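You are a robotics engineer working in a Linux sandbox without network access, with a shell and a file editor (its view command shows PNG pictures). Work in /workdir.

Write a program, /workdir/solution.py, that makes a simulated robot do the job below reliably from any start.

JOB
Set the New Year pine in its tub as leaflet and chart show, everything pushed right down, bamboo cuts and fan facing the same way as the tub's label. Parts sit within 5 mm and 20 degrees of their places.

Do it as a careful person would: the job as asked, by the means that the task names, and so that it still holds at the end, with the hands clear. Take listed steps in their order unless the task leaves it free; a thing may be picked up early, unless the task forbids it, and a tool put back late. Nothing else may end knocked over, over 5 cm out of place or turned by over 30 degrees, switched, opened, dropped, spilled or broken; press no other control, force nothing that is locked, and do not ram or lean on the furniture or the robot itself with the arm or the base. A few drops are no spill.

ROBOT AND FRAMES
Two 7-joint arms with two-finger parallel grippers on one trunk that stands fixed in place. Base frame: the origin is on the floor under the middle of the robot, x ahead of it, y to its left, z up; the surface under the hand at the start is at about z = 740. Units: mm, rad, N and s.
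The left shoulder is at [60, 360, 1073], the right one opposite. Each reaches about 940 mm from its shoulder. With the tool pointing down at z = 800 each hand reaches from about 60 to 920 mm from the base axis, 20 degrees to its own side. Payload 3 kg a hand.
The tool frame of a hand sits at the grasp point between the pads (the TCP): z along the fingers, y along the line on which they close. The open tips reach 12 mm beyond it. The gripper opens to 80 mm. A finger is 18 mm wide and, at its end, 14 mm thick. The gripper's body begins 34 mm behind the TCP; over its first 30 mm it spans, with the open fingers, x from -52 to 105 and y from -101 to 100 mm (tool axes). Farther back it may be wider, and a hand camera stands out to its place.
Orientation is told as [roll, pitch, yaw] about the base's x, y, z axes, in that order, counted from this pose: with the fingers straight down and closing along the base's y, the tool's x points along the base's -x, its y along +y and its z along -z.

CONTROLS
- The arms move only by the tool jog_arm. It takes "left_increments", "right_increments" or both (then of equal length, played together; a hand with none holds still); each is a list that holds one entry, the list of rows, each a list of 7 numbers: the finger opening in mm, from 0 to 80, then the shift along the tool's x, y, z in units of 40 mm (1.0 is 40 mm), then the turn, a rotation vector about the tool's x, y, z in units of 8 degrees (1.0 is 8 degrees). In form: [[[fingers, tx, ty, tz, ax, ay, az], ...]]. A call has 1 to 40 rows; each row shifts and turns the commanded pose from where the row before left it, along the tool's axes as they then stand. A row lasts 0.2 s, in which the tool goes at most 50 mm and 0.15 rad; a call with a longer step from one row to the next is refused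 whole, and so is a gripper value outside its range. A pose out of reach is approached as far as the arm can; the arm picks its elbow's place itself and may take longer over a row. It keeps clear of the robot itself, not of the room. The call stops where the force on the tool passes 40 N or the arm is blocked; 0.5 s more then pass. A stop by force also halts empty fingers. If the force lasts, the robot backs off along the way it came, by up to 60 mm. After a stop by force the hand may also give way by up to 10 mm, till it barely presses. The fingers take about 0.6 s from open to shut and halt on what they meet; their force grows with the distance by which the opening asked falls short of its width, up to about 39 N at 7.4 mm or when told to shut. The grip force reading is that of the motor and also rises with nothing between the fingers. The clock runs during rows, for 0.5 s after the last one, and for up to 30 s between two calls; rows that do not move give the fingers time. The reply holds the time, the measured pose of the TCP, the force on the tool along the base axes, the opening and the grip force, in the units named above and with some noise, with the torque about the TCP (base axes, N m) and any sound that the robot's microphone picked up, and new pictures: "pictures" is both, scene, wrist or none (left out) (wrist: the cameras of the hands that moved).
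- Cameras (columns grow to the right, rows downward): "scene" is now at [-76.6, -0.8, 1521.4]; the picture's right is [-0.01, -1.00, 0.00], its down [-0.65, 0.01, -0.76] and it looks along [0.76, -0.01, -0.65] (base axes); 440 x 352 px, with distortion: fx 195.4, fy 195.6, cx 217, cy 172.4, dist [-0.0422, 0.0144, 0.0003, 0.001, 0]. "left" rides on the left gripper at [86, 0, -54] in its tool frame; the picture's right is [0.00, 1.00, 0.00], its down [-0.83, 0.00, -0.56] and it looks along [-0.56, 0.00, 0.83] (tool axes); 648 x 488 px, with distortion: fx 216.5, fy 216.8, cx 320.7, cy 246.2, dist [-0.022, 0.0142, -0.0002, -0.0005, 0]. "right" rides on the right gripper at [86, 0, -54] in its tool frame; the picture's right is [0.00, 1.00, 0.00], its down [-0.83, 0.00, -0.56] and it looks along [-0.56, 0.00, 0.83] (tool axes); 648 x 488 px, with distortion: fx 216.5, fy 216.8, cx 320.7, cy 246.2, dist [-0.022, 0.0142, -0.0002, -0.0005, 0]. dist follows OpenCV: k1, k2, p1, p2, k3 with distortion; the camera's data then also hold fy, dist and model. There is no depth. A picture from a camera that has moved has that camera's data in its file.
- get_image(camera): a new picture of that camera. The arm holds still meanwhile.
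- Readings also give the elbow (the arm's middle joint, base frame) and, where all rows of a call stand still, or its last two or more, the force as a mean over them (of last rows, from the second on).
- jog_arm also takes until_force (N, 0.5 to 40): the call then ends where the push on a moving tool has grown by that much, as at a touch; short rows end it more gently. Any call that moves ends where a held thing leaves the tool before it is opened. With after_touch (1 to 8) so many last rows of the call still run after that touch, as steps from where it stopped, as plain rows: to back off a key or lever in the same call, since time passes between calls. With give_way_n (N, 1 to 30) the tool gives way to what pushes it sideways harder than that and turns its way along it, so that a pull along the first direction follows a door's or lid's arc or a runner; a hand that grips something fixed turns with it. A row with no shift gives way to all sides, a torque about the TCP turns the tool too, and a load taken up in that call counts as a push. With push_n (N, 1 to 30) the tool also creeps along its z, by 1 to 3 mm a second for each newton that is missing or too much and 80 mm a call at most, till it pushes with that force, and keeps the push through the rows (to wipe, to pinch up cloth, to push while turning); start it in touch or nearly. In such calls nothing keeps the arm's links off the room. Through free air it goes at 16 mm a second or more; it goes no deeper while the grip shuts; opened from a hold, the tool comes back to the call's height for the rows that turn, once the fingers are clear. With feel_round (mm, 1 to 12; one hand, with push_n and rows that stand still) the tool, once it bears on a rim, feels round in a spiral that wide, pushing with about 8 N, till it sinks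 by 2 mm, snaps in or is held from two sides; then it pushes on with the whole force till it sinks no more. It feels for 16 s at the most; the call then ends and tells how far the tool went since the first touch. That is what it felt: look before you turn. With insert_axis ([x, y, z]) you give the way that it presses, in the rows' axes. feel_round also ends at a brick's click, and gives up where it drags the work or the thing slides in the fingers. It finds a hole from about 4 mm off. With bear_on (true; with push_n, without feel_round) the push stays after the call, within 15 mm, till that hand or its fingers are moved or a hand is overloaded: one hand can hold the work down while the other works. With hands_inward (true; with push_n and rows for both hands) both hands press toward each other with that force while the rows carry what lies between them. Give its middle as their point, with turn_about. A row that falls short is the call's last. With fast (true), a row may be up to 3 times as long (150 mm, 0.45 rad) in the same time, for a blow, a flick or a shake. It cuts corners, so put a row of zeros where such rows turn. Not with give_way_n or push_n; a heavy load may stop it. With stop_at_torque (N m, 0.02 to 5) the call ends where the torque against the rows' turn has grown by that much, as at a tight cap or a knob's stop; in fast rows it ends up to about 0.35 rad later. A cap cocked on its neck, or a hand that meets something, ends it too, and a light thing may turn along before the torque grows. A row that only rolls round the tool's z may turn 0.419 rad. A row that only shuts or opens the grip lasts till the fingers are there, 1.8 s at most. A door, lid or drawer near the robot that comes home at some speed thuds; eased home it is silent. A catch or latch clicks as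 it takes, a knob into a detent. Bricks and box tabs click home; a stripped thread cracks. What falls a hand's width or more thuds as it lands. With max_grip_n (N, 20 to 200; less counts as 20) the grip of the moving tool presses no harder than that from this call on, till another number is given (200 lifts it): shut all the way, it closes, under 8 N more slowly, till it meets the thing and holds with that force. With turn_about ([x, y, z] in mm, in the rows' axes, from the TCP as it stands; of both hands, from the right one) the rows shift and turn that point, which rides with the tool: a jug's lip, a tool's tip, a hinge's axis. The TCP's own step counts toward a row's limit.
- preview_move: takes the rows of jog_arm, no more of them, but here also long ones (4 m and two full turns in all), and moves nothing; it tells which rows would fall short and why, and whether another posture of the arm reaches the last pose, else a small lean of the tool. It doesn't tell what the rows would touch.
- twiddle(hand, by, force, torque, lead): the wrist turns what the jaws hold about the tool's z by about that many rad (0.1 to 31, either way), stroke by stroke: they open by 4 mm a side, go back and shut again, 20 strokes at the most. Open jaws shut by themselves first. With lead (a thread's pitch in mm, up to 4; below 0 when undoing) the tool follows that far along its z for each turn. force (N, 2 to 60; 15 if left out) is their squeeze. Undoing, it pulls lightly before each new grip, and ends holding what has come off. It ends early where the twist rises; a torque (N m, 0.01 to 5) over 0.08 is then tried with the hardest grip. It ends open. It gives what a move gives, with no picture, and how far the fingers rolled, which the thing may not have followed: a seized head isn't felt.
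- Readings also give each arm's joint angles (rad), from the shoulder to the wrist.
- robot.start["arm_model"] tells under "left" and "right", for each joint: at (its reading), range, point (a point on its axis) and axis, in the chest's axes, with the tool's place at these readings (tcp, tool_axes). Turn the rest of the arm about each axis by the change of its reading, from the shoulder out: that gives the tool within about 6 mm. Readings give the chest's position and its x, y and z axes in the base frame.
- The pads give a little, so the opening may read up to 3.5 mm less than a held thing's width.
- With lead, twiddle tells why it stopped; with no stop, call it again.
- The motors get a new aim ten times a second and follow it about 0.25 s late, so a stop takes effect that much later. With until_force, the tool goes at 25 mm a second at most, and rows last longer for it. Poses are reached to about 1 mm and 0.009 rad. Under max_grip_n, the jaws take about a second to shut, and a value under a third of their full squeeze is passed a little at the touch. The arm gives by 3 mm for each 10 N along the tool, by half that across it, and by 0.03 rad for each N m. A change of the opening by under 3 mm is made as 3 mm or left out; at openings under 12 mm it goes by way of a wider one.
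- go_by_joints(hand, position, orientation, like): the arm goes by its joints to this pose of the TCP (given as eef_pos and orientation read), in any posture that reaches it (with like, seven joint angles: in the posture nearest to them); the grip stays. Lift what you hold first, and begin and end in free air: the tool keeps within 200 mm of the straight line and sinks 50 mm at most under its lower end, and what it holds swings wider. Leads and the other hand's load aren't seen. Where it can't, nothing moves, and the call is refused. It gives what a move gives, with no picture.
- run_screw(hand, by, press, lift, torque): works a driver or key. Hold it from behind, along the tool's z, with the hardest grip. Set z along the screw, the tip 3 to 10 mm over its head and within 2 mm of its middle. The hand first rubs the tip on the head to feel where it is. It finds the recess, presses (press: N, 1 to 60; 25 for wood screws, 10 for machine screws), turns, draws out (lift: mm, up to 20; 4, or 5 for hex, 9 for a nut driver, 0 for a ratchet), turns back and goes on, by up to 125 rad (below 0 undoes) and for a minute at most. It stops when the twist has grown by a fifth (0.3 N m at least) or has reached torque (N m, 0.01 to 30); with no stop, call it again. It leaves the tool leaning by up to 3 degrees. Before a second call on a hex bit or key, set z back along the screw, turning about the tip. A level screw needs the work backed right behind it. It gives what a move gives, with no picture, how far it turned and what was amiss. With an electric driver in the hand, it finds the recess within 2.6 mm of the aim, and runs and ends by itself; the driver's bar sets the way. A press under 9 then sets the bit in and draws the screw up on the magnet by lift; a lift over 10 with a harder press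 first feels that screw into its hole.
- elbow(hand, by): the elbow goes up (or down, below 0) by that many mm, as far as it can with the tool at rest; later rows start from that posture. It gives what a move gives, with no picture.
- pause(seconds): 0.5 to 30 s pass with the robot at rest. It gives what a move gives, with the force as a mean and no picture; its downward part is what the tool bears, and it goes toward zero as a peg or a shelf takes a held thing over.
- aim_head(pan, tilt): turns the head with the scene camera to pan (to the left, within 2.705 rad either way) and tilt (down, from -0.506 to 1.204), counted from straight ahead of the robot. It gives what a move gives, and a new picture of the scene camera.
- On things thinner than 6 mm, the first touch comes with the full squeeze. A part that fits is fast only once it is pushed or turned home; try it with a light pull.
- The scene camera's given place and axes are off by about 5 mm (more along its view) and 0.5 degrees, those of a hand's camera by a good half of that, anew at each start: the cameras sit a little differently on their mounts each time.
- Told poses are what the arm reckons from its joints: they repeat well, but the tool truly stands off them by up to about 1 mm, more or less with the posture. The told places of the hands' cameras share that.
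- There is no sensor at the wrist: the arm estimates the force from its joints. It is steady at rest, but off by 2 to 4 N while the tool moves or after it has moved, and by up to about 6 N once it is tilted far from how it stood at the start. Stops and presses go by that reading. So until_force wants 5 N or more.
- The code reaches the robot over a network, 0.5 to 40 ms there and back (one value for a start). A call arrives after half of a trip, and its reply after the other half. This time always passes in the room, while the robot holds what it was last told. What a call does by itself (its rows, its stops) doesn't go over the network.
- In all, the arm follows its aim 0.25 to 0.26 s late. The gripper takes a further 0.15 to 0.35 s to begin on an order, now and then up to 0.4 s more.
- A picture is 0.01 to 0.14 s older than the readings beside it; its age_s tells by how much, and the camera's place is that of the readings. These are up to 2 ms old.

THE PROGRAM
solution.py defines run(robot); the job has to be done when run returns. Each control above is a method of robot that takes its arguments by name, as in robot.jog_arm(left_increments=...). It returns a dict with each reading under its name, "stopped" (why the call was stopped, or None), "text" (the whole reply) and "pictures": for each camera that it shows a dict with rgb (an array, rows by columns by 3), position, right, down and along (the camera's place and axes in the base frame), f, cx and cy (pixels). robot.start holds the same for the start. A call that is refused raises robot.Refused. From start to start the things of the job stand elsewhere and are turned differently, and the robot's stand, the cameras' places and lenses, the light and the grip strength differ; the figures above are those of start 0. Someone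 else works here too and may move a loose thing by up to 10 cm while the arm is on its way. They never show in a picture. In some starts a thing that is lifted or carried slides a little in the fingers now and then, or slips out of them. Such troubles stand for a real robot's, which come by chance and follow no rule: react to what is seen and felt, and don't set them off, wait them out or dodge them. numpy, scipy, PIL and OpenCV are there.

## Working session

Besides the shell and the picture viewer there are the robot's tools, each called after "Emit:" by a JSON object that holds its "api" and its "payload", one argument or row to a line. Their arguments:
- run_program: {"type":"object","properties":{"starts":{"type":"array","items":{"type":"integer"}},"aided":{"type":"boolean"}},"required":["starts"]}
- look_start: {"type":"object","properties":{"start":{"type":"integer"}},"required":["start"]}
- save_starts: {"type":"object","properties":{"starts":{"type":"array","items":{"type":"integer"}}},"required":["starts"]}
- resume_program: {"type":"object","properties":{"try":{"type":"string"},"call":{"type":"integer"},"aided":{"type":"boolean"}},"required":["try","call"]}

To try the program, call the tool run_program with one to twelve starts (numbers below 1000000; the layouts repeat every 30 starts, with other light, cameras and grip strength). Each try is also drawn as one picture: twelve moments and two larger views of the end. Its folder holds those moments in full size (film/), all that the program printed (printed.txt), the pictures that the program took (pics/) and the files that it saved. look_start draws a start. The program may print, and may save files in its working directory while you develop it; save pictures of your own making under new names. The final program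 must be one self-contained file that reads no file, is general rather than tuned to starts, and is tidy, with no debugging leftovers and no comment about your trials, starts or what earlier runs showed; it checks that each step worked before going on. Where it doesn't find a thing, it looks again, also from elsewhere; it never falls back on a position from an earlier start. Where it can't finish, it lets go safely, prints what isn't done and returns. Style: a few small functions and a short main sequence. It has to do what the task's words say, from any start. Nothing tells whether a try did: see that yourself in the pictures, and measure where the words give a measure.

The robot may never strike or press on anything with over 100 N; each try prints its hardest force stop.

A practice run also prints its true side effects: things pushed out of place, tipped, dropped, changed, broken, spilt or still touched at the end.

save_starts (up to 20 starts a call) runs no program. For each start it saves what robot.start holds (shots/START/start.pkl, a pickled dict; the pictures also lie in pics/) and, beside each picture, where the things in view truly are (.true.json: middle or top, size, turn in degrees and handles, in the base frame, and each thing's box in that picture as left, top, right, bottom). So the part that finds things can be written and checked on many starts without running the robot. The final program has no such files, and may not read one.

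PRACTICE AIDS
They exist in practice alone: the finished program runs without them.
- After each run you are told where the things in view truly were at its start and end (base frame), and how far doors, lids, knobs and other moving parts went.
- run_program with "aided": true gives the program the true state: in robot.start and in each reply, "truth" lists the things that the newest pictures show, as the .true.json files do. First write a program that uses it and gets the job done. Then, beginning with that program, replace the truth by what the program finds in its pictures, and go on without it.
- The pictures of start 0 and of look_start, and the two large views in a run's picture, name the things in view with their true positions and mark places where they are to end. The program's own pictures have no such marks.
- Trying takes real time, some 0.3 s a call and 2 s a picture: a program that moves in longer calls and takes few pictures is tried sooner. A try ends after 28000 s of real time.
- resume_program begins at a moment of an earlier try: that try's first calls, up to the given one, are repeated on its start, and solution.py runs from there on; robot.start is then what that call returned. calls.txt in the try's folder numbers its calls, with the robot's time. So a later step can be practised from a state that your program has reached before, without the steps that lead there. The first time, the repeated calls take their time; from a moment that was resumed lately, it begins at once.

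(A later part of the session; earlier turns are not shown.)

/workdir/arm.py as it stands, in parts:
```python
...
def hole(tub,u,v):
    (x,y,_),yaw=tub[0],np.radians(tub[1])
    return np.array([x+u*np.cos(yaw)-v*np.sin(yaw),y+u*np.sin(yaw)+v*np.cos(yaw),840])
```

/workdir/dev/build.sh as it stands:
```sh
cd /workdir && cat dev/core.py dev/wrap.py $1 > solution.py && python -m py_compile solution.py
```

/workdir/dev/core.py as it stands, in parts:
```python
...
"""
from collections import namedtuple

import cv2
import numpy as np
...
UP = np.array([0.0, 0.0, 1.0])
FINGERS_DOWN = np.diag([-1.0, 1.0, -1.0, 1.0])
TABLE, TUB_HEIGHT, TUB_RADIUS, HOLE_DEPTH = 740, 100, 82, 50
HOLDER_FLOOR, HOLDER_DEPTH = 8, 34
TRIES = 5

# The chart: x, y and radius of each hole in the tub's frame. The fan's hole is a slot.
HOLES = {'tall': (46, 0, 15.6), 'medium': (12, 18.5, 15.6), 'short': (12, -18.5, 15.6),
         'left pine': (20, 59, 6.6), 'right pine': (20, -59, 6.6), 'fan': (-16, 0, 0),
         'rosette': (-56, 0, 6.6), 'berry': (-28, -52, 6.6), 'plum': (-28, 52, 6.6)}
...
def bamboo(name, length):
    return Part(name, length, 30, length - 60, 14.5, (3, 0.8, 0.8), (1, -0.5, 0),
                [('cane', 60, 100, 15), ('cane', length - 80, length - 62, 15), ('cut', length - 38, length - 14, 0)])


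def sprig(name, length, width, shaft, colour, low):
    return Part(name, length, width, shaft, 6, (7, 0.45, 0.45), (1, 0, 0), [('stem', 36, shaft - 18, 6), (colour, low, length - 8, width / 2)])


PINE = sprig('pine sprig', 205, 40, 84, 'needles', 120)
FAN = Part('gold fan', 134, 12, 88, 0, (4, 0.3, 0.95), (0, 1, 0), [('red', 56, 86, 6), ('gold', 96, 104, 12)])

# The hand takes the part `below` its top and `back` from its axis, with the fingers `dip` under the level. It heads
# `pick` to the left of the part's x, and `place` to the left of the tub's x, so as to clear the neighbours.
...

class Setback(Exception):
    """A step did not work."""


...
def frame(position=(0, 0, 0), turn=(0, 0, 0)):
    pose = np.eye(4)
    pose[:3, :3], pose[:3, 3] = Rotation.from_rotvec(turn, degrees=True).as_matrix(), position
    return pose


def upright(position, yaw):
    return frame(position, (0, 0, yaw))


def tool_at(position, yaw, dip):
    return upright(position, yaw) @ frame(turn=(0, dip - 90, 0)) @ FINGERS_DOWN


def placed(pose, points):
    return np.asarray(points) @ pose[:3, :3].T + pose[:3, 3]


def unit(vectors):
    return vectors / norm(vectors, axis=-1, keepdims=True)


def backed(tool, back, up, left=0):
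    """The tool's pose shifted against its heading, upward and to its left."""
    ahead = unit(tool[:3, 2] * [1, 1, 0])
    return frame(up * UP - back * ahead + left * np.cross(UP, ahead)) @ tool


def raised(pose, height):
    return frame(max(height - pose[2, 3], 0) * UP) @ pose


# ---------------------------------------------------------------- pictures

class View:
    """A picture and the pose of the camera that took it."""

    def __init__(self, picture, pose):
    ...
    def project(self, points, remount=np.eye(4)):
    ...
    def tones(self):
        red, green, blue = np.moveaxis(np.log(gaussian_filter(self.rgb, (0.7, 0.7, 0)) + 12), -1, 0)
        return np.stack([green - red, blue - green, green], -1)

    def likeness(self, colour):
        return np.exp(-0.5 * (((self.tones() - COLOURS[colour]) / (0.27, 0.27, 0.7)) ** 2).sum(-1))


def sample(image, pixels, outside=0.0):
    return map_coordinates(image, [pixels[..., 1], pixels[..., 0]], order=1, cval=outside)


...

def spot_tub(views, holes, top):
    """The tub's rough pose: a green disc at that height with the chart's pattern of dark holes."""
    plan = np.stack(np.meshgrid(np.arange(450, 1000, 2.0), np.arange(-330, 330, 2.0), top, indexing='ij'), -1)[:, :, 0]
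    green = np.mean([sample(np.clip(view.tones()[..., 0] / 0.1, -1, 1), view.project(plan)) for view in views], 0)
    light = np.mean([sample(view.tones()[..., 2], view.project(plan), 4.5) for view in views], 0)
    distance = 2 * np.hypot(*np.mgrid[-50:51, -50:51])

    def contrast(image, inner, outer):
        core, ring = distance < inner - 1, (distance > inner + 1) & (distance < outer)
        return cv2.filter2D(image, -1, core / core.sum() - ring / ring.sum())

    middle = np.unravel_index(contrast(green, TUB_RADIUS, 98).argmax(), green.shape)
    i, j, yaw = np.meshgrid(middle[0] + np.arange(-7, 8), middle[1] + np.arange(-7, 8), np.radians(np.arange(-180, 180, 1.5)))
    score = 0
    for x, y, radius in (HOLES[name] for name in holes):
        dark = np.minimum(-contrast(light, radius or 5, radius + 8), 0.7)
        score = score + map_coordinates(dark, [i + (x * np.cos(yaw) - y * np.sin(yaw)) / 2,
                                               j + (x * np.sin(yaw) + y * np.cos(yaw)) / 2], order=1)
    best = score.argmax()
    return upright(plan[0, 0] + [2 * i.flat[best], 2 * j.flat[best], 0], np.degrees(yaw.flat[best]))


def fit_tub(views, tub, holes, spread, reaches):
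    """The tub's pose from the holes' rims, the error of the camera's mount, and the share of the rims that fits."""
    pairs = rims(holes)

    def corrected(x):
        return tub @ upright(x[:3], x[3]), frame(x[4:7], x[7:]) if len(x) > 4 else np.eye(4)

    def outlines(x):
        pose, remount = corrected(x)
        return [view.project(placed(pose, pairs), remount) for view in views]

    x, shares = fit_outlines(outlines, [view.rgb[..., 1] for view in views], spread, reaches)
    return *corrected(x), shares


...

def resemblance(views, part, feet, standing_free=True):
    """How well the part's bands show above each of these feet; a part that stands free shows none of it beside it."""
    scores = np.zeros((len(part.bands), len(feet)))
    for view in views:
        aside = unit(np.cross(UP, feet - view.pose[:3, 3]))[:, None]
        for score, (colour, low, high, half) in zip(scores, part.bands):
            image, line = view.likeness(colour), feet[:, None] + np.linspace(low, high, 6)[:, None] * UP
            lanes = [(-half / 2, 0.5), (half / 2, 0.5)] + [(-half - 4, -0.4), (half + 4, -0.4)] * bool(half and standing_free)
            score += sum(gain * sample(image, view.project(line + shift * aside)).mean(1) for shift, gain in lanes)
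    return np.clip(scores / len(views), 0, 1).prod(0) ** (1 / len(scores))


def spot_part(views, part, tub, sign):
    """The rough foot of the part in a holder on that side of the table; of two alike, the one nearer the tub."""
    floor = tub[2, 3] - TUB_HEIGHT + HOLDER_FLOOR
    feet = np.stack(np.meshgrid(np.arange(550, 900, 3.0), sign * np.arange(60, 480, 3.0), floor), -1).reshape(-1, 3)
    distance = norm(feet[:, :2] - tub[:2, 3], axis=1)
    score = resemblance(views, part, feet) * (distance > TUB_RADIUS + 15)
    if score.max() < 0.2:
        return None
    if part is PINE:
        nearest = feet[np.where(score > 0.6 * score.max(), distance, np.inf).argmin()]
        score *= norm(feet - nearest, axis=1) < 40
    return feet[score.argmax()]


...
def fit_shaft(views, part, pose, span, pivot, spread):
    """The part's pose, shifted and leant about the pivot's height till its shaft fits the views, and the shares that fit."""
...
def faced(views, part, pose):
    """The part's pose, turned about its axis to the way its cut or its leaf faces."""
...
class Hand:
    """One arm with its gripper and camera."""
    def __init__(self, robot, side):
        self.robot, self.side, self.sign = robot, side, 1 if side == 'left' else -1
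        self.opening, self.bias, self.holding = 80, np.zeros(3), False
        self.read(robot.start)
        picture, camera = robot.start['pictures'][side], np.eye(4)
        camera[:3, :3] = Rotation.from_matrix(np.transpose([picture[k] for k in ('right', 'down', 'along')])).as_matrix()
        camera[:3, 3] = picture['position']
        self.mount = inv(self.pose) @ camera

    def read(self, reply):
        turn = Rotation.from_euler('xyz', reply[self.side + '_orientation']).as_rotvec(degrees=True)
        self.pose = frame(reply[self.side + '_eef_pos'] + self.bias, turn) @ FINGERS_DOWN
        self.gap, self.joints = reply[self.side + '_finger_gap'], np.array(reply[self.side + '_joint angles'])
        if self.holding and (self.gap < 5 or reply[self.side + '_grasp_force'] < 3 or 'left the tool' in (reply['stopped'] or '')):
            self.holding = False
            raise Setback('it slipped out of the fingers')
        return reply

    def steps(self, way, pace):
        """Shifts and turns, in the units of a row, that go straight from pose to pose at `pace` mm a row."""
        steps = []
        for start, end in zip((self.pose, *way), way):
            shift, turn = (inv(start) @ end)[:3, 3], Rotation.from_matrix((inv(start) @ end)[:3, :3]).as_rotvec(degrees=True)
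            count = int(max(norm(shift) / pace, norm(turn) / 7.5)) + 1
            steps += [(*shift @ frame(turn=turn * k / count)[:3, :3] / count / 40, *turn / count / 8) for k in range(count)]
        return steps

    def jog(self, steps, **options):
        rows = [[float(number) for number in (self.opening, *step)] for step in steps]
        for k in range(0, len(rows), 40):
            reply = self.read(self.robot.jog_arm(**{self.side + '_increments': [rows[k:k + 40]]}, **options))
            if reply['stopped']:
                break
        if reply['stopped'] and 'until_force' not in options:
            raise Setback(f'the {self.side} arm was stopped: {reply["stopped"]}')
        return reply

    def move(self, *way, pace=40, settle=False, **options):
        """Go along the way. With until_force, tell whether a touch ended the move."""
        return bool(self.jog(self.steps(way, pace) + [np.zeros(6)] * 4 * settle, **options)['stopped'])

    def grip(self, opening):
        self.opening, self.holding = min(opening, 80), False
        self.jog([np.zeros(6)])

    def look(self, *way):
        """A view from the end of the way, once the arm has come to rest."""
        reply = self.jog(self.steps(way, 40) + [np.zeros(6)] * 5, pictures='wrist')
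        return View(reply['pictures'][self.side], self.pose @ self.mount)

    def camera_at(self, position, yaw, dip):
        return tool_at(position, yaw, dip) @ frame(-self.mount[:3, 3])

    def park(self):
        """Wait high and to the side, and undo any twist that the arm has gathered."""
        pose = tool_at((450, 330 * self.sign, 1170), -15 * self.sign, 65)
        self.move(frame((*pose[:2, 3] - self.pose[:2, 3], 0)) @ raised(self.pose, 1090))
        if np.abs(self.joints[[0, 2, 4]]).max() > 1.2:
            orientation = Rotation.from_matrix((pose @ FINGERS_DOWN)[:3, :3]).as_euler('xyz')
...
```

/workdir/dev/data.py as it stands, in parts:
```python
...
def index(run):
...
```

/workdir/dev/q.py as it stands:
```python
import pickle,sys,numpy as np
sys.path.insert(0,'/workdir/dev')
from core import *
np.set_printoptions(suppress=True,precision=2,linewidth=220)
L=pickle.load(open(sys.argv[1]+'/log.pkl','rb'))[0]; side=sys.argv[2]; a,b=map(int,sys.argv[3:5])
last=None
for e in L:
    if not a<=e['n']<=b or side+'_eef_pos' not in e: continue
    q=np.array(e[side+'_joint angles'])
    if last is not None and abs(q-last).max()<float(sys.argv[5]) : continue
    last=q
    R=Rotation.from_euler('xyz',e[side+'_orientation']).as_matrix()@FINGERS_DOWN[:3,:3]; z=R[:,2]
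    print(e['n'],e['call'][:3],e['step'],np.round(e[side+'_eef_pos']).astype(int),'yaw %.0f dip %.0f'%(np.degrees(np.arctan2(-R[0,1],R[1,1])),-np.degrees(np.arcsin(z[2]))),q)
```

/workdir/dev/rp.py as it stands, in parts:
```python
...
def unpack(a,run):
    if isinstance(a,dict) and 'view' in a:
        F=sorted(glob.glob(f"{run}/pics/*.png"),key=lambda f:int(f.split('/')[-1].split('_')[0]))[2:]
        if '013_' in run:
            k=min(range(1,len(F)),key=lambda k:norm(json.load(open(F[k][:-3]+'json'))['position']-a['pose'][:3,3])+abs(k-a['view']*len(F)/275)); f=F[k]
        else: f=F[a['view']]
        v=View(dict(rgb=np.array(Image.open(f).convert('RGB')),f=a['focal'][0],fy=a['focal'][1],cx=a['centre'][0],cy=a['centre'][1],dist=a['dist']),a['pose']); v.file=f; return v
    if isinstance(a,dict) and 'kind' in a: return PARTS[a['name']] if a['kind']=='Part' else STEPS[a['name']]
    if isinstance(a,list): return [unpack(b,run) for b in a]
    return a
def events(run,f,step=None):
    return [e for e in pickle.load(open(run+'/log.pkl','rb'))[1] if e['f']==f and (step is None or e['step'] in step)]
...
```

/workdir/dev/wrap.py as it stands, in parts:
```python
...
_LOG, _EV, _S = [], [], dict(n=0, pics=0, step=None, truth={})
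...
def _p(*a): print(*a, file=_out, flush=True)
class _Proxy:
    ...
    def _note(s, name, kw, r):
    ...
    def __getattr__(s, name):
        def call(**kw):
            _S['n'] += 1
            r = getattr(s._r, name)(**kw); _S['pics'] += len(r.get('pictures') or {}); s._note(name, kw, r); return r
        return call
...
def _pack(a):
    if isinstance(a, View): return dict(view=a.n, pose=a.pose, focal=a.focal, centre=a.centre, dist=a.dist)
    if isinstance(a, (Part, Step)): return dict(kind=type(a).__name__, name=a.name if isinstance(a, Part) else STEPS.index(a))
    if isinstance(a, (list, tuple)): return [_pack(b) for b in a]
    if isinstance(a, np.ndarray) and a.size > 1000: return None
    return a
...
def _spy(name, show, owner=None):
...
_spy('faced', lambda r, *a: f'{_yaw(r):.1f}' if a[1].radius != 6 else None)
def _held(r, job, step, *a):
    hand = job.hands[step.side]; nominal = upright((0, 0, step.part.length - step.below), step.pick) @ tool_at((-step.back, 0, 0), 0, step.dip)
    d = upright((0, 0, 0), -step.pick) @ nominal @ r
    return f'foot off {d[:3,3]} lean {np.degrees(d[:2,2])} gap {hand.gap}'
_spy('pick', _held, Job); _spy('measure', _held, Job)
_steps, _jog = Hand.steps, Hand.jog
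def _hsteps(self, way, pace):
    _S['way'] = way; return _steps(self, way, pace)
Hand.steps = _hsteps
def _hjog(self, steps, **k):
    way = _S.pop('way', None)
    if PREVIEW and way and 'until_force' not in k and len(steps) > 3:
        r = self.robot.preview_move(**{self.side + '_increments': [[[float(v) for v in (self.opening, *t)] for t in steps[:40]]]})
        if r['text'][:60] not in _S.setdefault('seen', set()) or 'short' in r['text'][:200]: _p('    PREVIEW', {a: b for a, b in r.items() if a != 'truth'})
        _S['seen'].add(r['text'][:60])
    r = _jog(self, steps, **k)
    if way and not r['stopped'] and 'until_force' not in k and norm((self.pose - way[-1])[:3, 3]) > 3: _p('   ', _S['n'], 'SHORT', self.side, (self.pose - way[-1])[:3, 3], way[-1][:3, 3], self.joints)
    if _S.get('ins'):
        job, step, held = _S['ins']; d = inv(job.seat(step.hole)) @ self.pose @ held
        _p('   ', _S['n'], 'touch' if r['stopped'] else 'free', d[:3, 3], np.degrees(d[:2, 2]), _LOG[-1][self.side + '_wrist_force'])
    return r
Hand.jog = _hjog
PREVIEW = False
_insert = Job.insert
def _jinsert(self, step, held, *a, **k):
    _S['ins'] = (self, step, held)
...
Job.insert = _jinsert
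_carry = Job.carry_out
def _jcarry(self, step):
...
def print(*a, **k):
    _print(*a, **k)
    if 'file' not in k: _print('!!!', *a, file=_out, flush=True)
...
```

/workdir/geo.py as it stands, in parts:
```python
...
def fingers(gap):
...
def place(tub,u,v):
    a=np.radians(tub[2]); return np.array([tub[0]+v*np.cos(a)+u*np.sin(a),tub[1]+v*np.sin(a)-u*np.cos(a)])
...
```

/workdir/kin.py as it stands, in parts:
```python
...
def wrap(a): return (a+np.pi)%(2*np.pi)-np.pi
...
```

```bash
cd /workdir; python - <<'E'
s=open('dev/core.py').read()
def sub(a,b,n=1):
    global s
    assert s.count(a)>=1,a
    s=s.replace(a,b) if n==0 else s.replace(a,b,n)
def between(a,b,new):
    global s
    i=s.index(a); j=s.index(b,i) if b else len(s)
    s=s[:i]+new+s[j:]
sub("from collections import namedtuple\n","from collections import namedtuple\nfrom contextlib import suppress\n")
sub("TRIES = 5\n","""CARRY_HEIGHT = TABLE + 195  # of a part's foot, over the low parts in the front holders
ELBOW_UP, ELBOW_OUT = [0.1, -0.7, 0.1, 2.7, 0, 0.7, 0.2], [-1.9, 1.3, 2.3, 2.6, -1.0, 1.35, 0.6]
TRIES = 5
""")
between("# The hand takes the part `below`","class Setback",'''# The hand takes the part `below` its top and `back` from its axis, with the fingers `dip` under the level. To clear the
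# neighbours it heads `pick` to the left of the part's x and `place` to the left of the tub's x, and it looks at the hole
# from `aside` to the left. The part comes out of a holder, or out of the tub's hole `source`.
Step = namedtuple('Step', 'part side hole below back dip pick place aside source', defaults=[None])
STEPS = [Step(bamboo('tall bamboo', 300), 'left', 'tall', 52, 3, 57, -15, -15, 45),
         Step(bamboo('short bamboo', 205), 'left', 'short', 54, 4, 48, -8, -8, -45),
         Step(bamboo('medium bamboo', 250), 'left', 'medium', 50, 3, 52, -30, -30, 45),
         Step(PINE, 'right', 'right pine', 22, 3, 47, 35, 52, 45),
         # Only the left hand can set the left pine; the right hand passes it over by way of a free hole.
         Step(PINE, 'right', 'rosette', 22, 3, 50, -5, 20, -45),
         Step(PINE, 'left', 'left pine', 22, 3, 47, -25, -56, -45, source='rosette'),
         Step(FAN, 'left', 'fan', 60, 6, 45, 0, 0, 45),
         Step(sprig('purple rosette', 97, 48, 66, 'purple', 80), 'right', 'rosette', 10, 2, 60, 18, 0, -45),
         Step(sprig('red berry sprig', 163, 34, 84, 'red', 108), 'right', 'berry', 22, 2, 55, 10, 20, -45),
         Step(sprig('plum blossom sprig', 183, 35, 84, 'pink', 112), 'right', 'plum', 22, 2, 50, 5, 12, 45)]


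''')
between("def raised(pose, height):","# ---------------------------------------------------------------- pictures",'''def raised(pose, height):
    return frame(max(height - pose[2, 3], 0) * UP) @ pose


def drawn_in(pose, x):
    return frame((min(x - pose[0, 3], 0), 0, 0)) @ pose


''')
between("def spot_tub(","def fit_tub(",'''def spot_tub(views, top, planted):
    """The tub's rough pose: a green disc at that height, with the chart's pattern of dark holes and planted parts."""
    plan = np.stack(np.meshgrid(np.arange(500, 950, 2.0), np.arange(-250, 250, 2.0), top, indexing='ij'), -1)[:, :, 0]
    green = np.mean([sample(np.clip(view.tones()[..., 0] / 0.1, -1, 1), view.project(plan)) for view in views], 0)
    light = np.mean([sample(view.tones()[..., 2], view.project(plan), 4.5) for view in views], 0)
    distance = 2 * np.hypot(*np.mgrid[-50:51, -50:51])

    def contrast(image, inner, outer):
        core, ring = distance < inner - 1, (distance > inner + 1) & (distance < outer)
        return cv2.filter2D(image, -1, core / core.sum() - ring / ring.sum())

    def evidence(hole, radius):
        if hole in planted:
            return resemblance(views, planted[hole], plan.reshape(-1, 3) - HOLE_DEPTH * UP, in_tub=True).reshape(light.shape)
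        return np.minimum(-contrast(light, radius or 5, radius + 8), 0.7)

    def scores(yaw):
        shifts = np.rint(placed(upright((0, 0, 0), yaw), [(x, y, 0) for x, y, _ in HOLES.values()]) / -2).astype(int)
        return disc + sum(np.roll(mark, shift[:2], (0, 1)) for mark, shift in zip(marks, shifts))

    disc = 2 * contrast(green, TUB_RADIUS, 98)
    marks = [evidence(hole, radius) for hole, (_, _, radius) in HOLES.items()]
    yaw = max(np.arange(-180, 180, 1.5), key=lambda yaw: scores(yaw).max())
    return upright(plan.reshape(-1, 3)[scores(yaw).argmax()], yaw)


''')
between("def resemblance(","def spot_part(",'''def resemblance(views, part, feet, in_tub=False):
    """How well the part's bands show above each of these feet.

    In a holder, the part's colours end at its sides. In the tub they need not, and others may hide its lowest band.
    """
    bands = part.bands[in_tub:]
    scores = np.zeros((len(bands), len(feet)))
    for view in views:
        aside = unit(np.cross(UP, feet - view.pose[:3, 3]))[:, None]
        for score, (colour, low, high, half) in zip(scores, bands):
            image, line = view.likeness(colour), feet[:, None] + np.linspace(low, high, 6)[:, None] * UP
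            lanes = [(-half / 2, 0.5), (half / 2, 0.5)] + [(-half - 4, -0.4), (half + 4, -0.4)] * (half > 0 and not in_tub)
            score += sum(gain * sample(image, view.project(line + shift * aside)).mean(1) for shift, gain in lanes)
    return np.clip(scores / len(views), 0, 1).prod(0) ** (1 / len(bands))


''')
between("    def steps(self, way, pace):",None,'''    def steps(self, way, pace):
        """Shifts and turns, in the units of a row, that go straight from pose to pose at `pace` mm a row."""
        steps = []
        for start, end in zip((self.pose, *way), way):
            change = inv(start) @ end
            shift, turn = change[:3, 3], Rotation.from_matrix(change[:3, :3]).as_rotvec(degrees=True)
            count = int(max(norm(shift), 5.5 * norm(turn)) / pace) + 1
            steps += [(*shift @ frame(turn=turn * k / count)[:3, :3] / count / 40, *turn / count / 8) for k in range(count)]
        return steps

    def rows(self, steps):
        return {self.side + '_increments': [[[float(number) for number in (self.opening, *step)] for step in steps]]}

    def jog(self, steps, **options):
        for k in range(0, len(steps), 40):
            reply = self.read(self.robot.jog_arm(**self.rows(steps[k:k + 40]), **options))
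            if reply['stopped']:
                break
        if reply['stopped'] and 'until_force' not in options:
            raise Setback(f'the {self.side} arm was stopped ({reply["stopped"]})')
        return reply

    def move(self, *way, pace=40):
        self.jog(self.steps(way, pace))

    def reach(self, pose, pace):
        """Come to rest at the pose."""
        self.jog(self.steps([pose], pace) + [np.zeros(6)] * 4)
        if norm((self.pose - pose)[:3, 3]) > 4:
            raise Setback(f'the {self.side} arm fell short')

    def feel(self, *way, pace, force):
        """Go along the way till the push grows by that force, and tell whether it did."""
        return bool(self.jog(self.steps(way, pace), until_force=force)['stopped'])

    def look(self, *way):
        """A view from the end of the way, once the arm has come to rest."""
        reply = self.jog(self.steps(way, 40) + [np.zeros(6)] * 5, pictures='wrist')
        return View(reply['pictures'][self.side], self.pose @ self.mount)

    def grip(self, opening):
        self.opening, self.held = min(opening, 80), None
        self.jog([np.zeros(6)])

    def camera_at(self, position, yaw, dip):
        return tool_at(position, yaw, dip) @ frame(-self.mount[:3, 3])

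    def carrying(self, *way):
        """The tool's poses that put the held part at these."""
        return [pose @ inv(self.held) for pose in way]

    def park(self, posture=ELBOW_UP):
        """Wait high and to the side, and undo any twist that the arm has gathered."""
        pose = tool_at((450, 330 * self.sign, 1170), -15 * self.sign, 65)
        self.move(frame((*pose[:2, 3] - self.pose[:2, 3], 0)) @ raised(self.pose, 1120))
        angles = Rotation.from_matrix((pose @ FINGERS_DOWN)[:3, :3]).as_euler('xyz')
        try:
            self.read(self.robot.go_by_joints(hand=self.side, position=pose[:3, 3].tolist(), orientation=angles.tolist(), like=posture))
        except self.robot.Refused:
            self.move(pose)

    def prepare_for(self, *way):
        """Take up another posture if the present one would not let the tool follow the way."""
        for posture in (ELBOW_UP, ELBOW_OUT, ELBOW_UP):
            if 'fall short' not in self.robot.preview_move(**self.rows(self.steps(way, 120)))['text']:
                return
            self.park(posture)

    def survey(self, y, height, attempt):
        """Three views of the table about that y; each attempt takes them from other places."""
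        x, y, z = 450 - 20 * (attempt % 3), y + 12 * (attempt % 2), height + 30 * (attempt % 3)
        return [self.look(self.camera_at((x, y + shift, z), -shift / 8, 65)) for shift in self.sign * np.array([100, 0, -100])]

    def insert(self, seat, depth):
        """Feel the held part into the hole over that seat and push it down. Tells whether it met the bottom."""
        def at(height, nudge=(0, 0)):
            return seat @ frame((*nudge, depth + height)) @ inv(self.held)

        def sunk():
            return depth - (inv(seat) @ self.pose @ self.held)[2, 3]

        self.move(at(20), pace=25)
        for nudge in ((0, 0), (1.5, 0), (-1.5, 0), (0, 1.5), (0, -1.5)):
            self.reach(at(7, nudge), pace=10)
            self.feel(at(5, nudge), at(-14, nudge), pace=1.2, force=6)
            for force, leeway in ((8, 3), (16, 10)) if sunk() > 8 else ():
                if self.feel(frame((0, 0, sunk() - depth - 14)) @ self.pose, pace=4, force=force) and sunk() > depth - leeway:
                    return True
            self.move(frame((0, 0, sunk() + 7)) @ self.pose, pace=10)
        return False

    def draw_back(self):
        self.move(backed(self.pose, 0, 15), backed(self.pose, 70, 55), pace=25)

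    def let_go(self, width):
        """Open the fingers and draw them off along themselves, then back and up."""
        self.grip(width + 16)
        clear = self.pose @ frame((0, 0, -60))
        self.move(clear, pace=20)
        self.move(raised(backed(clear, 70, 30), 1060))


# ---------------------------------------------------------------- the job

class Job:
    def __init__(self, robot):
        self.hands = {side: Hand(robot, side) for side in ('left', 'right')}
        self.tub, self.planted, self.origin = None, {}, None

    def hands_for(self, step):
        """The hand that does the step, and the other one."""
        return sorted(self.hands.values(), key=lambda hand: hand.side != step.side)

    def seat(self, hole, yaw=0):
        return self.tub @ upright((*HOLES[hole][:2], -HOLE_DEPTH), yaw)

    def stands(self, hand, part, hole):
        """Whether that hand's camera sees the part standing in the hole."""
        return resemblance([hand.look()], part, self.seat(hole)[None, :3, 3], in_tub=True)[0] > 0.15

    def calibrate(self):
        """Find the tub, learn from it how each camera sits on its hand, and make the two arms agree on its place."""
        hands = self.hands.values()
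        for hand in hands:
            hand.move(raised(hand.pose, 1120))
            hand.park()
        for attempt in range(TRIES):
            middle = spot_tub([hand.look() for hand in hands], TABLE + TUB_HEIGHT, {})[:3, 3]
            tubs, remounts, shares = zip(*(self.circle_tub(hand, middle + 8 * attempt * UP) for hand in hands))
            if np.min(shares) > 0.7 and norm((tubs[0] - tubs[1])[:3, 3]) < 5:
                self.tub = tubs[0]
                for hand, tub, remount in zip(hands, tubs, remounts):
                    hand.mount, hand.bias = hand.mount @ remount, (self.tub - tub)[:3, 3]
                    hand.pose = frame(hand.bias) @ hand.pose
                return
        raise Setback('the tub was not found')

    def circle_tub(self, hand, middle):
        views = [hand.look(hand.camera_at(placed(upright(middle, yaw * hand.sign), (-back, 0, up)), yaw * hand.sign, dip))
                 for yaw, dip, back, up in ((-50, 55, 130, 175), (-25, 88, 110, 190), (30, 55, 130, 175), (0, 45, 200, 130))]
        hand.move(raised(hand.pose, 1100))
        hand.park()
        guess = spot_tub(views, TABLE + TUB_HEIGHT, {})
        return fit_tub(views, guess, HOLES, (20, 20, 20, 10, 6, 6, 10, 0.6, 0.6, 0.6), (10, 5, 2.5, 2))

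    def refind_tub(self, step, attempt):
        hand, other = self.hands_for(step)
        hand.park()
        views = other.survey(0, 1100, attempt)
        other.park()
        self.tub = spot_tub(views, self.tub[2, 3], self.planted)

    def find(self, step, attempt):
        """The rough pose of the step's part, and the depth to which it is sunk."""
        hand = self.hands[step.side]
        if step.source:
            if attempt:
                self.refind_tub(step, attempt)
            return self.seat(step.source), HOLE_DEPTH
        foot = spot_part(hand.survey(280 * hand.sign, 1030, attempt), step.part, self.tub, hand.sign)
        hand.move(raised(hand.pose, 1080))
        if foot is None:
            raise Setback('it was not found')
        return upright(foot, 0), HOLDER_DEPTH

    def pick(self, step, attempt):
        """Look at the part from close by, grip it and draw it out of its hole."""
        hand, part = self.hands[step.side], step.part
        pose, depth = self.find(step, attempt)
        grasp = upright((0, 0, part.length - step.below), step.pick) @ tool_at((-step.back, 0, 0), 0, step.dip)
        above = raised(backed(pose @ grasp, 90, 90), 1060)
        lookouts = [backed(pose @ grasp, 70, 90, left) for left in (-55, 55)]
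        hand.prepare_for(above, *lookouts, backed(pose @ grasp, 70, 90), pose @ grasp, raised(pose, CARRY_HEIGHT) @ grasp)
        hand.move(above)
        views = [hand.look(lookout) for lookout in lookouts]
        pose, shares = fit_shaft(views, part, pose, (depth + 6, part.shaft), depth, (8, 8, 0.01, 1, 1))
        if shares.min() < 0.4:
            raise Setback('it is not where it was seen')
        pose = faced(views, part, pose)
        hand.opening = min(part.width + 24, 80)
        hand.move(backed(pose @ grasp, 70, 90), backed(pose @ grasp, 45, 45))
        hand.reach(pose @ grasp, pace=20)
        hand.grip(0)
        if abs(hand.gap - part.width) > 7:
            raise Setback('the fingers did not close on it')
        hand.held, self.origin = inv(hand.pose) @ pose, (pose, depth)
        hand.move(*hand.carrying(pose @ frame((0, 0, depth + 8))), pace=15)

    def measure(self, step, attempt):
        """Hold the part over the table's front, where both cameras see its foot, and measure how it sits in the fingers."""
        (hand, other), part = self.hands_for(step), step.part
        spot = np.array([545, 150 * hand.sign, TABLE + 30])
        lean = frame(turn=(0, 60 - step.dip, 0)) @ upright((0, 0, 0), -step.pick)  # spares the wrist, so near the body
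        high, over = raised(hand.pose @ hand.held, CARRY_HEIGHT), frame(spot + 125 * UP) @ lean
        view = hand.look(*hand.carrying(high, frame((500, *high[1:3, 3])) @ lean, over, frame(spot) @ lean))
        yaw = (70 - 8 * attempt) * hand.sign
        side_view = other.look(other.camera_at(placed(upright(spot, yaw), (-260, 0, 170)), yaw, 55))
        other.park()
        pose, shares = fit_shaft([view, side_view], part, hand.pose @ hand.held, (0, min(part.shaft - 20, 80)),
                                 part.length - step.below, (1, 1, 4, 1.5, 1.5))
        if shares.min() > 0.4:
            hand.held = inv(hand.pose) @ pose
        hand.move(*hand.carrying(over))
        return shares.min() > 0.4

    def aim(self, step):
        """Bring the part up to its hole, and tell whether the camera finds the hole near where it is expected."""
        hand, seat = self.hands[step.side], self.seat(step.hole, step.place - step.pick)
        over, home = hand.carrying(frame(HOLE_DEPTH * UP) @ seat, seat)
        ready = backed(over, 70, 60, step.aside)
        hand.prepare_for(drawn_in(ready, 560), ready, frame(20 * UP) @ over, home)
        view = hand.look(drawn_in(ready, 560), ready)
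        tub, _, _ = fit_tub([view], self.tub, [hole for hole in HOLES if hole not in self.planted], (2, 2, 0.01, 0.3), (8, 4, 2))
        tub, _, (share,) = fit_tub([view], tub, [step.hole], (2, 2, 0.01, 0.01), (2.5, 2))
        if share > 0.55:
            self.tub = tub
        return share > 0.55

    def deliver(self, step):
        """Put the held part on the bottom of its hole. Someone may have moved the tub meanwhile."""
        hand, other = self.hands_for(step)
        tub_known = True
        for attempt in range(TRIES):
            if not self.measure(step, attempt):
                continue
            if not tub_known or 'tall' in self.planted and not self.stands(other, self.planted['tall'], 'tall'):
                self.refind_tub(step, attempt)
            tub_known = self.aim(step)
            if tub_known:
                if hand.insert(self.seat(step.hole, step.place - step.pick), HOLE_DEPTH):
                    return
                hand.draw_back()
        raise Setback('it did not go into its hole')

    def plant(self, step, attempt):
        hand = self.hands[step.side]
        self.pick(step, attempt)
        self.deliver(step)
        hand.let_go(step.part.width)
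        seen = self.stands(hand, step.part, step.hole)
        hand.park()
        if not (seen or self.stands(hand, step.part, step.hole)):
            raise Setback('it does not stand in its hole')
        self.planted[step.hole] = step.part
        self.planted.pop(step.source, None)

    def recover(self, step):
        """Put a part that is still held back where it came from, and clear both hands."""
        hand, other = self.hands_for(step)
        with suppress(Setback):
            if hand.held is not None:
                seat, depth = self.origin
                hand.move(*hand.carrying(raised(hand.pose @ hand.held, CARRY_HEIGHT)))
                hand.park()
                hand.move(*hand.carrying(drawn_in(raised(seat, CARRY_HEIGHT), 560), raised(seat, CARRY_HEIGHT)))
                hand.insert(seat, depth)
        hand.let_go(step.part.width + 8)
        hand.park()
        other.park()

    def carry_out(self, step):
        for attempt in range(TRIES):
            try:
                return self.plant(step, attempt)
            except Setback as setback:
                print(f'The {step.part.name} needs another try: {setback}.')
                self.recover(step)
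        raise Setback(f'no try with the {step.part.name} worked')


def run(robot):
    job = Job(robot)
    try:
        job.calibrate()
        for step in STEPS:
            job.carry_out(step)
        print('The New Year pine is set up.')
    except (Setback, robot.Refused) as reason:
        undone = [step.hole for step in STEPS if job.planted.get(step.hole) is not step.part]
        print(f'Stopped: {reason}. These holes lack their part: {", ".join(dict.fromkeys(undone))}.')
''')
sub("self.opening, self.bias, self.holding = 80, np.zeros(3), False","self.opening, self.bias = 80, np.zeros(3)\n        self.held = None  # the pose of the part in the tool's frame")
between("        self.gap, self.joints =","    def steps",'''        self.gap = reply[self.side + '_finger_gap']
        empty = self.gap < 5 or reply[self.side + '_grasp_force'] < 3 or 'left the tool' in (reply.get('stopped') or '')
        if self.held is not None and empty:
            self.held = None
            raise Setback('it slipped out of the fingers')
        return reply

''')
open('dev/core.py','w').write(s)

w=open('dev/wrap.py').read()
i=w.index("def _held("); j=w.index("_carry = Job.carry_out")
w=w[:i]+'''def _held(r, job, step, *a):
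    hand = job.hands[step.side]; nominal = upright((0, 0, step.part.length - step.below), step.pick) @ tool_at((-step.back, 0, 0), 0, step.dip)
    d = upright((0, 0, 0), -step.pick) @ nominal @ hand.held
    return f'foot off {d[:3,3]} lean {np.degrees(d[:2,2])} gap {hand.gap}'
_spy('pick', _held, Job); _spy('measure', _held, Job); _spy('refind_tub', lambda r, *a: 'REFIND', Job)
_steps, _jog = Hand.steps, Hand.jog
def _hsteps(self, way, pace):
    _S['way'] = way; return _steps(self, way, pace)
Hand.steps = _hsteps
def _hjog(self, steps, **k):
    way = _S.pop('way', None)
    r = _jog(self, steps, **k)
    if way and not r['stopped'] and 'until_force' not in k and norm((self.pose - way[-1])[:3, 3]) > 3: _p('   ', _S['n'], 'SHORT', self.side, (self.pose - way[-1])[:3, 3], way[-1][:3, 3], r[self.side + '_joint angles'])
    if _S.get('ins'):
        d = inv(_S['ins'][0]) @ self.pose @ self.held
        _p('   ', _S['n'], 'touch' if r['stopped'] else 'free', d[:3, 3], np.degrees(d[:2, 2]), _LOG[-1][self.side + '_wrist_force'])
    return r
Hand.jog = _hjog
_insert = Hand.insert
def _jinsert(self, *a):
    _S['ins'] = a
    try: return _insert(self, *a)
    finally: _S['ins'] = None
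Hand.insert = _jinsert
'''+w[j:]
w=w.replace("""            r = getattr(s._r, name)(**kw); _S['pics'] += len(r.get('pictures') or {}); s._note(name, kw, r); return r""",
"""            try: r = getattr(s._r, name)(**kw)
            except s.Refused as e: _p('   ', _S['n'], 'REFUSED', name, e); raise
            _S['pics'] += len(r.get('pictures') or {})
            if name != 'preview_move': s._note(name, kw, r)
            else:
                _S.pop('way', None)
                if 'every row' not in r['text']: _p('   ', _S['n'], 'PREVIEW', r['text'][:200])
            return r""")
open('dev/wrap.py','w').write(w)
E
sh dev/build.sh; cat > dev/o2.py <<'E'
from rp import *
for run in sys.argv[1:]:
    for e in events(run,'spot_tub'):
        a=unpack(e['args'],run); t0=time.time()
        top,pl=(a[2],{}) if not isinstance(a[1],(int,float)) else (a[1],{})
        r=spot_tub(a[0],top,pl); t=e['truth']['straw tub']
        print(run,len(a[0]),(r[:2,3]-t['centre'][:2]),round(yaw(r)-t['yaw']-90,1),round(time.time()-t0,1))
E
python dev/o2.py runs/014_start2 runs/014_start9 runs/014_start10
```

```text
runs/014_start2 2 [-7. -4.] 1.0 0.2
runs/014_start2 4 [-1.  0.] -2.0 0.2
runs/014_start2 4 [-3. -2.] -2.0 0.2
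runs/014_start9 2 [-8. -5.] -1.5 0.2
runs/014_start9 4 [ 0. -1.] -4.5 0.2
runs/014_start9 4 [-8. -1.] 0.0 0.2
runs/014_start10 2 [2. 1.] 0.0 0.1
runs/014_start10 4 [ 2. -1.] -1.5 0.2
runs/014_start10 4 [ 0. -1.] -1.5 0.2
```

```bash
cd /workdir; grep -h -E "spot_tub|fit_tub" runs/014_start9/dev.txt | head -5; python - <<'E'
s=open('dev/core.py').read()
i=s.index("def run(robot):")
s=s[:i]+'''def run(robot):
    job, to_do = Job(robot), list(STEPS)
    try:
        job.calibrate()
        while to_do:
            job.carry_out(to_do[0])
            del to_do[0]
    except (Setback, robot.Refused) as reason:
        print(f'Stopped: {reason}. Not planted: {", ".join(dict.fromkeys(step.part.name for step in to_do))}.')
    else:
        print('The New Year pine is set up.')
'''
open('dev/core.py','w').write(s)
E
sh dev/build.sh
```

```text
    11 spot_tub [-8.  -5.   0.  -1.5] 
    24 spot_tub [ 0. -1.  0. -0.] 
    24 fit_tub [-0.27 -0.36  0.66 -0.44] [1. 1. 1. 1.] [-0.21 -0.83  2.03] 
    37 spot_tub [-8. -1.  0. -0.] 
    37 fit_tub [-0.29  0.44  0.3  -0.52] [1.   1.   0.98 1.  ] [-0.81  4.45  2.23] 
```

Emit:
{"api": "run_program", "payload": {
  "starts": [2,9,10],
  "aided": true
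}}

```text
start 2: the program ran to its end; ended at 543 s after 282 calls; force stops 0; side effects: none; picture: runs/015_start2/film.png
truly, at the start (base frame, mm): straw tub middle [755.0, -22.0, 790.0], turned -121.0 degrees; tall bamboo middle [770.0, 360.0, 898.0], turned -90.0 degrees; medium bamboo middle [770.0, 200.0, 873.0], turned -90.0 degrees; short bamboo middle [770.0, 280.0, 850.0], turned -90.0 degrees; pine sprig middle [772.0, -199.0, 851.0], turned -90.0 degrees; pine sprig middle [770.0, -358.0, 851.0], turned -90.0 degrees; gold fan middle [629.0, 220.0, 815.0], turned -90.0 degrees; plum blossom sprig middle [770.0, -280.0, 839.0], turned -90.0 degrees; red berry sprig middle [630.0, -220.0, 829.0], turned -90.0 degrees; purple rosette middle [630.0, -320.0, 796.0], turned -90.0 degrees
truly, at the end (base frame, mm): straw tub middle [755.0, -22.0, 790.0], turned -121.0 degrees; tall bamboo middle [795.0, -45.0, 940.0], turned -121.0 degrees; medium bamboo middle [775.0, -12.0, 915.0], turned -119.0 degrees; short bamboo middle [756.0, -45.0, 892.0], turned -121.0 degrees; pine sprig middle [742.0, -84.0, 893.0], turned -103.0 degrees; pine sprig middle [802.0, 18.0, 892.0], turned -115.0 degrees; gold fan middle [629.0, 220.0, 815.0], turned -90.0 degrees; plum blossom sprig middle [770.0, -280.0, 839.0], turned -90.0 degrees; red berry sprig middle [630.0, -220.0, 829.0], turned -90.0 degrees; purple rosette middle [630.0, -320.0, 796.0], turned -90.0 degrees
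The gold fan needs another try: the left arm fell short.
The gold fan needs another try: the left arm fell short.
The gold fan needs another try: the left arm fell short.
The gold fan needs another try: the left arm fell short.
The gold fan needs another try: the left arm fell short.
Stopped: no try with the gold fan worked. Not planted: gold fan, purple rosette, red berry sprig, plum blossom sprig.

start 9: the program crashed; ended at 581 s after 302 calls; force stops 0; side effects: none; picture: runs/015_start9/film.png
truly, at the start (base frame, mm): straw tub middle [768.0, -19.0, 790.0], turned -60.0 degrees; tall bamboo middle [770.0, 360.0, 898.0], turned -90.0 degrees; medium bamboo middle [770.0, 200.0, 873.0], turned -90.0 degrees; short bamboo middle [770.0, 280.0, 850.0], turned -90.0 degrees; pine sprig middle [772.0, -199.0, 851.0], turned -90.0 degrees; pine sprig middle [770.0, -358.0, 851.0], turned -90.0 degrees; gold fan middle [629.0, 220.0, 815.0], turned -90.0 degrees; plum blossom sprig middle [770.0, -280.0, 839.0], turned -90.0 degrees; red berry sprig middle [630.0, -220.0, 829.0], turned -90.0 degrees; purple rosette middle [630.0, -320.0, 796.0], turned -90.0 degrees
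truly, at the end (base frame, mm): straw tub middle [768.0, -19.0, 790.0], turned -60.0 degrees; tall bamboo middle [808.0, 4.0, 940.0], turned -62.0 degrees; medium bamboo middle [769.0, 4.0, 915.0], turned -62.0 degrees; short bamboo middle [788.0, -29.0, 892.0], turned -61.0 degrees; pine sprig middle [814.0, -60.0, 892.0], turned -44.0 degrees; pine sprig middle [756.0, 45.0, 893.0], turned -57.0 degrees; gold fan middle [629.0, 220.0, 815.0], turned -90.0 degrees; plum blossom sprig middle [770.0, -280.0, 839.0], turned -90.0 degrees; red berry sprig middle [630.0, -220.0, 829.0], turned -90.0 degrees; purple rosette middle [630.0, -320.0, 796.0], turned -90.0 degrees
The gold fan needs another try: the left arm fell short.
The gold fan needs another try: the left arm fell short.
The gold fan needs another try: the left arm fell short.
The gold fan needs another try: the left arm fell short.
The gold fan needs another try: the left arm fell short.
Stopped: no try with the gold fan worked. Not planted: gold fan, purple rosette, red berry sprig, plum blossom sprig.
Traceback (most recent call last):
  File "solution.py", line 727, in run
    finally: pickle.dump((_LOG, _EV), open('log.pkl', 'wb'))
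             ~~~~~~~~~~~^^^^^^^^^^^^^^^^^^^^^^^^^^^^^^^^^^^^
_pickle.PicklingError: Can't pickle <class '<run_path>.Part'>: import of module '<run_path>' failed

start 10: the program ran to its end; ended at 546 s after 282 calls; force stops 0; side effects: none; picture: runs/015_start10/film.png
truly, at the start (base frame, mm): straw tub middle [770.0, -3.0, 790.0], turned -120.0 degrees; tall bamboo middle [770.0, 360.0, 898.0], turned -90.0 degrees; medium bamboo middle [770.0, 200.0, 873.0], turned -90.0 degrees; short bamboo middle [770.0, 280.0, 850.0], turned -90.0 degrees; pine sprig middle [772.0, -198.0, 851.0], turned -90.0 degrees; pine sprig middle [770.0, -358.0, 851.0], turned -90.0 degrees; gold fan middle [629.0, 220.0, 815.0], turned -90.0 degrees; plum blossom sprig middle [770.0, -280.0, 839.0], turned -90.0 degrees; red berry sprig middle [630.0, -220.0, 829.0], turned -90.0 degrees; purple rosette middle [630.0, -320.0, 796.0], turned -90.0 degrees
truly, at the end (base frame, mm): straw tub middle [770.0, -3.0, 790.0], turned -120.0 degrees; tall bamboo middle [810.0, -25.0, 940.0], turned -119.0 degrees; medium bamboo middle [790.0, 7.0, 915.0], turned -122.0 degrees; short bamboo middle [771.0, -25.0, 892.0], turned -120.0 degrees; pine sprig middle [763.0, -64.0, 892.0], turned -103.0 degrees; pine sprig middle [816.0, 38.0, 892.0], turned -126.0 degrees; gold fan middle [629.0, 220.0, 815.0], turned -90.0 degrees; plum blossom sprig middle [770.0, -280.0, 839.0], turned -90.0 degrees; red berry sprig middle [630.0, -220.0, 829.0], turned -90.0 degrees; purple rosette middle [630.0, -320.0, 796.0], turned -90.0 degrees
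The gold fan needs another try: the left arm fell short.
The gold fan needs another try: the left arm fell short.
The gold fan needs another try: the left arm fell short.
The gold fan needs another try: the left arm fell short.
The gold fan needs another try: the left arm fell short.
Stopped: no try with the gold fan worked. Not planted: gold fan, purple rosette, red berry sprig, plum blossom sprig.
```

```bash
cd /workdir; awk '/===== 6/,0' runs/015_start2/dev.txt | cut -c1-250 | head -12;  python dev/q.py runs/015_start2 left 0 400 0.1 | awk '$3==6' | head -14; grep -E "=====|END|!!!|STOP|SHORT|PREVIEW|REF|resem|spot_tub" runs/015_start9/dev.txt | cut -c1-200 | head -50
```

```text
===== 6 gold fan left 427.0
    200 resemblance 0.49 
    200 spot_part [625.   222.   748.03] 
    205 SHORT left [  0.6  -18.4    1.27] [549.   277.   912.03] [-1.892, -0.374, 2.149, 2.759, -0.042, -0.574, 0.456]
    205 fit_shaft foot [628.6  219.88 748.03] lean [-0.19  0.16] yaw 0.0 | mid-true [-0.62  0.06  0.03] tilt 1 yaw 0.0 [1. 1.] 
    205 faced 0.0 
    206 SHORT left [-8.56 -0.81 16.59] [577.36 220.21 867.01] [-1.911, -0.541, 2.246, 2.648, -0.045, -0.571, 0.613]
    207 SHORT left [-47.76  -0.48  55.29] [622.36 220.08 822.01] [-1.965, -0.553, 2.299, 2.625, -0.028, -0.576, 0.592]
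!!! The gold fan needs another try: the left arm fell short.
    217 resemblance 0.47 
    217 spot_part [625.   222.   748.03] 
    222 SHORT left [ -0.2  -10.9    1.67] [549.   277.   912.03] [-1.962, -0.337, 2.213, 2.766, 0.002, -0.574, 0.382]
198 jog 6 [ 552  356 1014] yaw -13 dip 65 [ 0.38 -0.24 -0.39  2.64  0.03  0.3  -0.27]
199 jog 6 [ 553  279 1014] yaw -0 dip 65 [ 0.21 -0.2  -0.07  2.61 -0.23  0.31  0.35]
200 jog 6 [ 552  202 1014] yaw 13 dip 65 [ 0.14 -0.14  0.18  2.51 -0.48  0.44  0.95]
201 jog 6 [ 551  203 1080] yaw 13 dip 65 [ 0.18 -0.26  0.16  2.45 -0.34  0.6   0.82]
203 jog 6 [ 529  221 1060] yaw -0 dip 45 [-0.24 -0.36  0.4   2.69 -0.98  0.    1.17]
204 jog 6 [550 168 912] yaw 0 dip 45 [-1.49 -0.61  1.9   2.66 -0.27 -0.44  0.96]
205 jog 6 [550 259 913] yaw 0 dip 45 [-1.89 -0.37  2.15  2.76 -0.04 -0.57  0.46]
206 jog 6 [569 219 884] yaw 0 dip 45 [-1.91 -0.54  2.25  2.65 -0.04 -0.57  0.61]
209 jog 6 [532 220 920] yaw -0 dip 45 [-1.64 -0.37  2.05  2.78  0.12 -0.52  0.43]
210 jog 6 [ 463  218 1060] yaw 0 dip 45 [-0.26 -0.68  0.89  2.9   0.78  0.07 -0.09]
211 jog 6 [ 449  331 1120] yaw 0 dip 45 [-0.23 -0.9   0.46  2.96  0.73  0.31 -0.4 ]
212 go_ 6 [ 450  330 1170] yaw -15 dip 65 [ 0.27 -0.81 -0.19  2.66 -0.09  0.85 -0.11]
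215 jog 6 [ 531  369 1044] yaw -13 dip 65 [ 0.31 -0.37 -0.36  2.67 -0.04  0.4  -0.24]
216 jog 6 [ 534  292 1044] yaw 0 dip 65 [ 0.17 -0.33 -0.03  2.65 -0.18  0.39  0.3 ]
    8 spot_tub [-8. -5.  0. -0.] 
    15 spot_tub [ 0.  -1.   0.  -4.5] 
    22 spot_tub [-8. -1.  0. -0.] 
===== 0 tall bamboo left 57.4
    25 resemblance 0.81 
    49 resemblance 0.70 
    END [0.16 0.   0.  ] tilt 0 yaw -2.0 [790.0, 1090.0] tub [768.0, -19.0] 30.0
===== 1 short bamboo left 116.8
    54 resemblance 0.83 
    69 resemblance 0.03 
    76 resemblance 0.79 
    76 spot_tub [ 0.   -1.    0.42 -1.5 ] 
    76 refind_tub REFIND 
    86 resemblance 0.76 
    END [ 0.36  1.02 -0.5 ] tilt 0 yaw -1.0 [790.0, 995.0] tub [768.0, -19.0] 30.0
===== 2 medium bamboo left 192.8
    91 resemblance 0.56 
    106 resemblance 0.03 
    113 resemblance 0.78 
    113 resemblance 0.82 
    113 spot_tub [ 0.   -1.    0.42 -1.5 ] 
    113 refind_tub REFIND 
    129 resemblance 0.79 
    END [-0.14  0.98  0.  ] tilt 0 yaw -2.0 [790.0, 1040.0] tub [768.0, -19.0] 30.0
===== 3 pine sprig right 277.9
    134 resemblance 0.65 
    149 resemblance 0.62 
    159 resemblance 0.63 
    END [-0.82  0.1  -0.5 ] tilt 0 yaw 16.0 [790.0, 995.0] tub [768.0, -19.0] 30.0
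===== 4 pine sprig right 339.9
    164 resemblance 0.62 
    179 resemblance 0.68 
    189 resemblance 0.65 
    END [-0.5  0.   0.5] tilt 1 yaw 34.0 [790.0, 995.0] tub [768.0, -19.0] 30.0
===== 5 pine sprig left 402.9
    205 resemblance 0.54 
    215 resemblance 0.65 
    END [0.18 2.9  0.5 ] tilt 2 yaw 3.0 [789.0, 996.0] tub [768.0, -19.0] 30.0
===== 6 gold fan left 462.1
    220 resemblance 0.51 
    225 SHORT left [ -0.4  -17.4    0.68] [549.   277.   912.42] [-1.908, -0.358, 2.171, 2.763, -0.014, -0.567, 0.424]
    226 SHORT left [-7.15 -0.67 15.11] [577.15 218.57 867.39] [-1.934, -0.536, 2.292, 2.642, 0.026, -0.574, 0.56]
    227 SHORT left [-45.34  -0.87  53.41] [622.14 218.97 822.39] [-1.974, -0.557, 2.316, 2.616, 0.002, -0.569, 0.579]
!!! The gold fan needs another try: the left arm fell short.
    237 resemblance 0.51 
    242 SHORT left [  0.2  -14.1    0.78] [549.   277.   912.42] [-1.923, -0.356, 2.175, 2.765, -0.028, -0.574, 0.424]
    243 SHORT left [-7.37 -0.23 14.81] [577.57 218.93 867.39] [-1.95, -0.532, 2.297, 2.642, 0.005, -0.579, 0.56]
    244 SHORT left [-45.37  -0.31  54.01] [622.57 218.91 822.39] [-2.012, -0.534, 2.363, 2.615, 0.045, -0.567, 0.522]
!!! The gold fan needs another try: the left arm fell short.
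    254 resemblance 0.48 
```

```bash
cd /workdir; python - <<'E'
w=open('dev/wrap.py').read()
w=w.replace("    if isinstance(a, (list, tuple)): return","    if isinstance(a, dict): return dict(kind='dict', items={k: _pack(v) for k, v in a.items()})\n    if isinstance(a, (list, tuple)): return")
open('dev/wrap.py','w').write(w)
w=open('dev/rp.py').read()
w=w.replace("    if isinstance(a,dict) and 'kind' in a:","    if isinstance(a,dict) and a.get('kind')=='dict': return {k:unpack(v,run) for k,v in a['items'].items()}\n    if isinstance(a,dict) and 'kind' in a:")
open('dev/rp.py','w').write(w)
E
ls runs/015_start9/pics/*.png | sed -n '20,40p' | tr '\n' ' '; grep -h resemblance runs/015_start{2,10}/dev.txt | awk '{printf "%s:%s ", $1,$3}'
```

```text
runs/015_start9/pics/048_right.png runs/015_start9/pics/054_left.png runs/015_start9/pics/065_left.png runs/015_start9/pics/069_left.png runs/015_start9/pics/070_left.png runs/015_start9/pics/071_left.png runs/015_start9/pics/076_left.png runs/015_start9/pics/077_left.png runs/015_start9/pics/083_left.png runs/015_start9/pics/085_right.png runs/015_start9/pics/090_right.png runs/015_start9/pics/093_right.png runs/015_start9/pics/095_right.png runs/015_start9/pics/096_right.png runs/015_start9/pics/101_left.png runs/015_start9/pics/110_left.png runs/015_start9/pics/114_left.png runs/015_start9/pics/115_left.png runs/015_start9/pics/116_left.png runs/015_start9/pics/121_left.png runs/015_start9/pics/122_left.png 25:0.83 49:0.77 54:0.85 69:0.68 79:0.81 84:0.54 99:0.71 109:0.66 114:0.55 129:0.55 139:0.68 144:0.56 159:0.54 169:0.65 185:0.27 195:0.77 200:0.49 217:0.47 234:0.44 251:0.51 268:0.47 25:0.81 49:0.75 54:0.85 69:0.74 79:0.82 84:0.55 99:0.71 109:0.73 114:0.66 129:0.48 139:0.42 144:0.66 159:0.46 169:0.48 185:0.32 195:0.75 200:0.55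 217:0.51 234:0.49 251:0.57 268:0.53 
```

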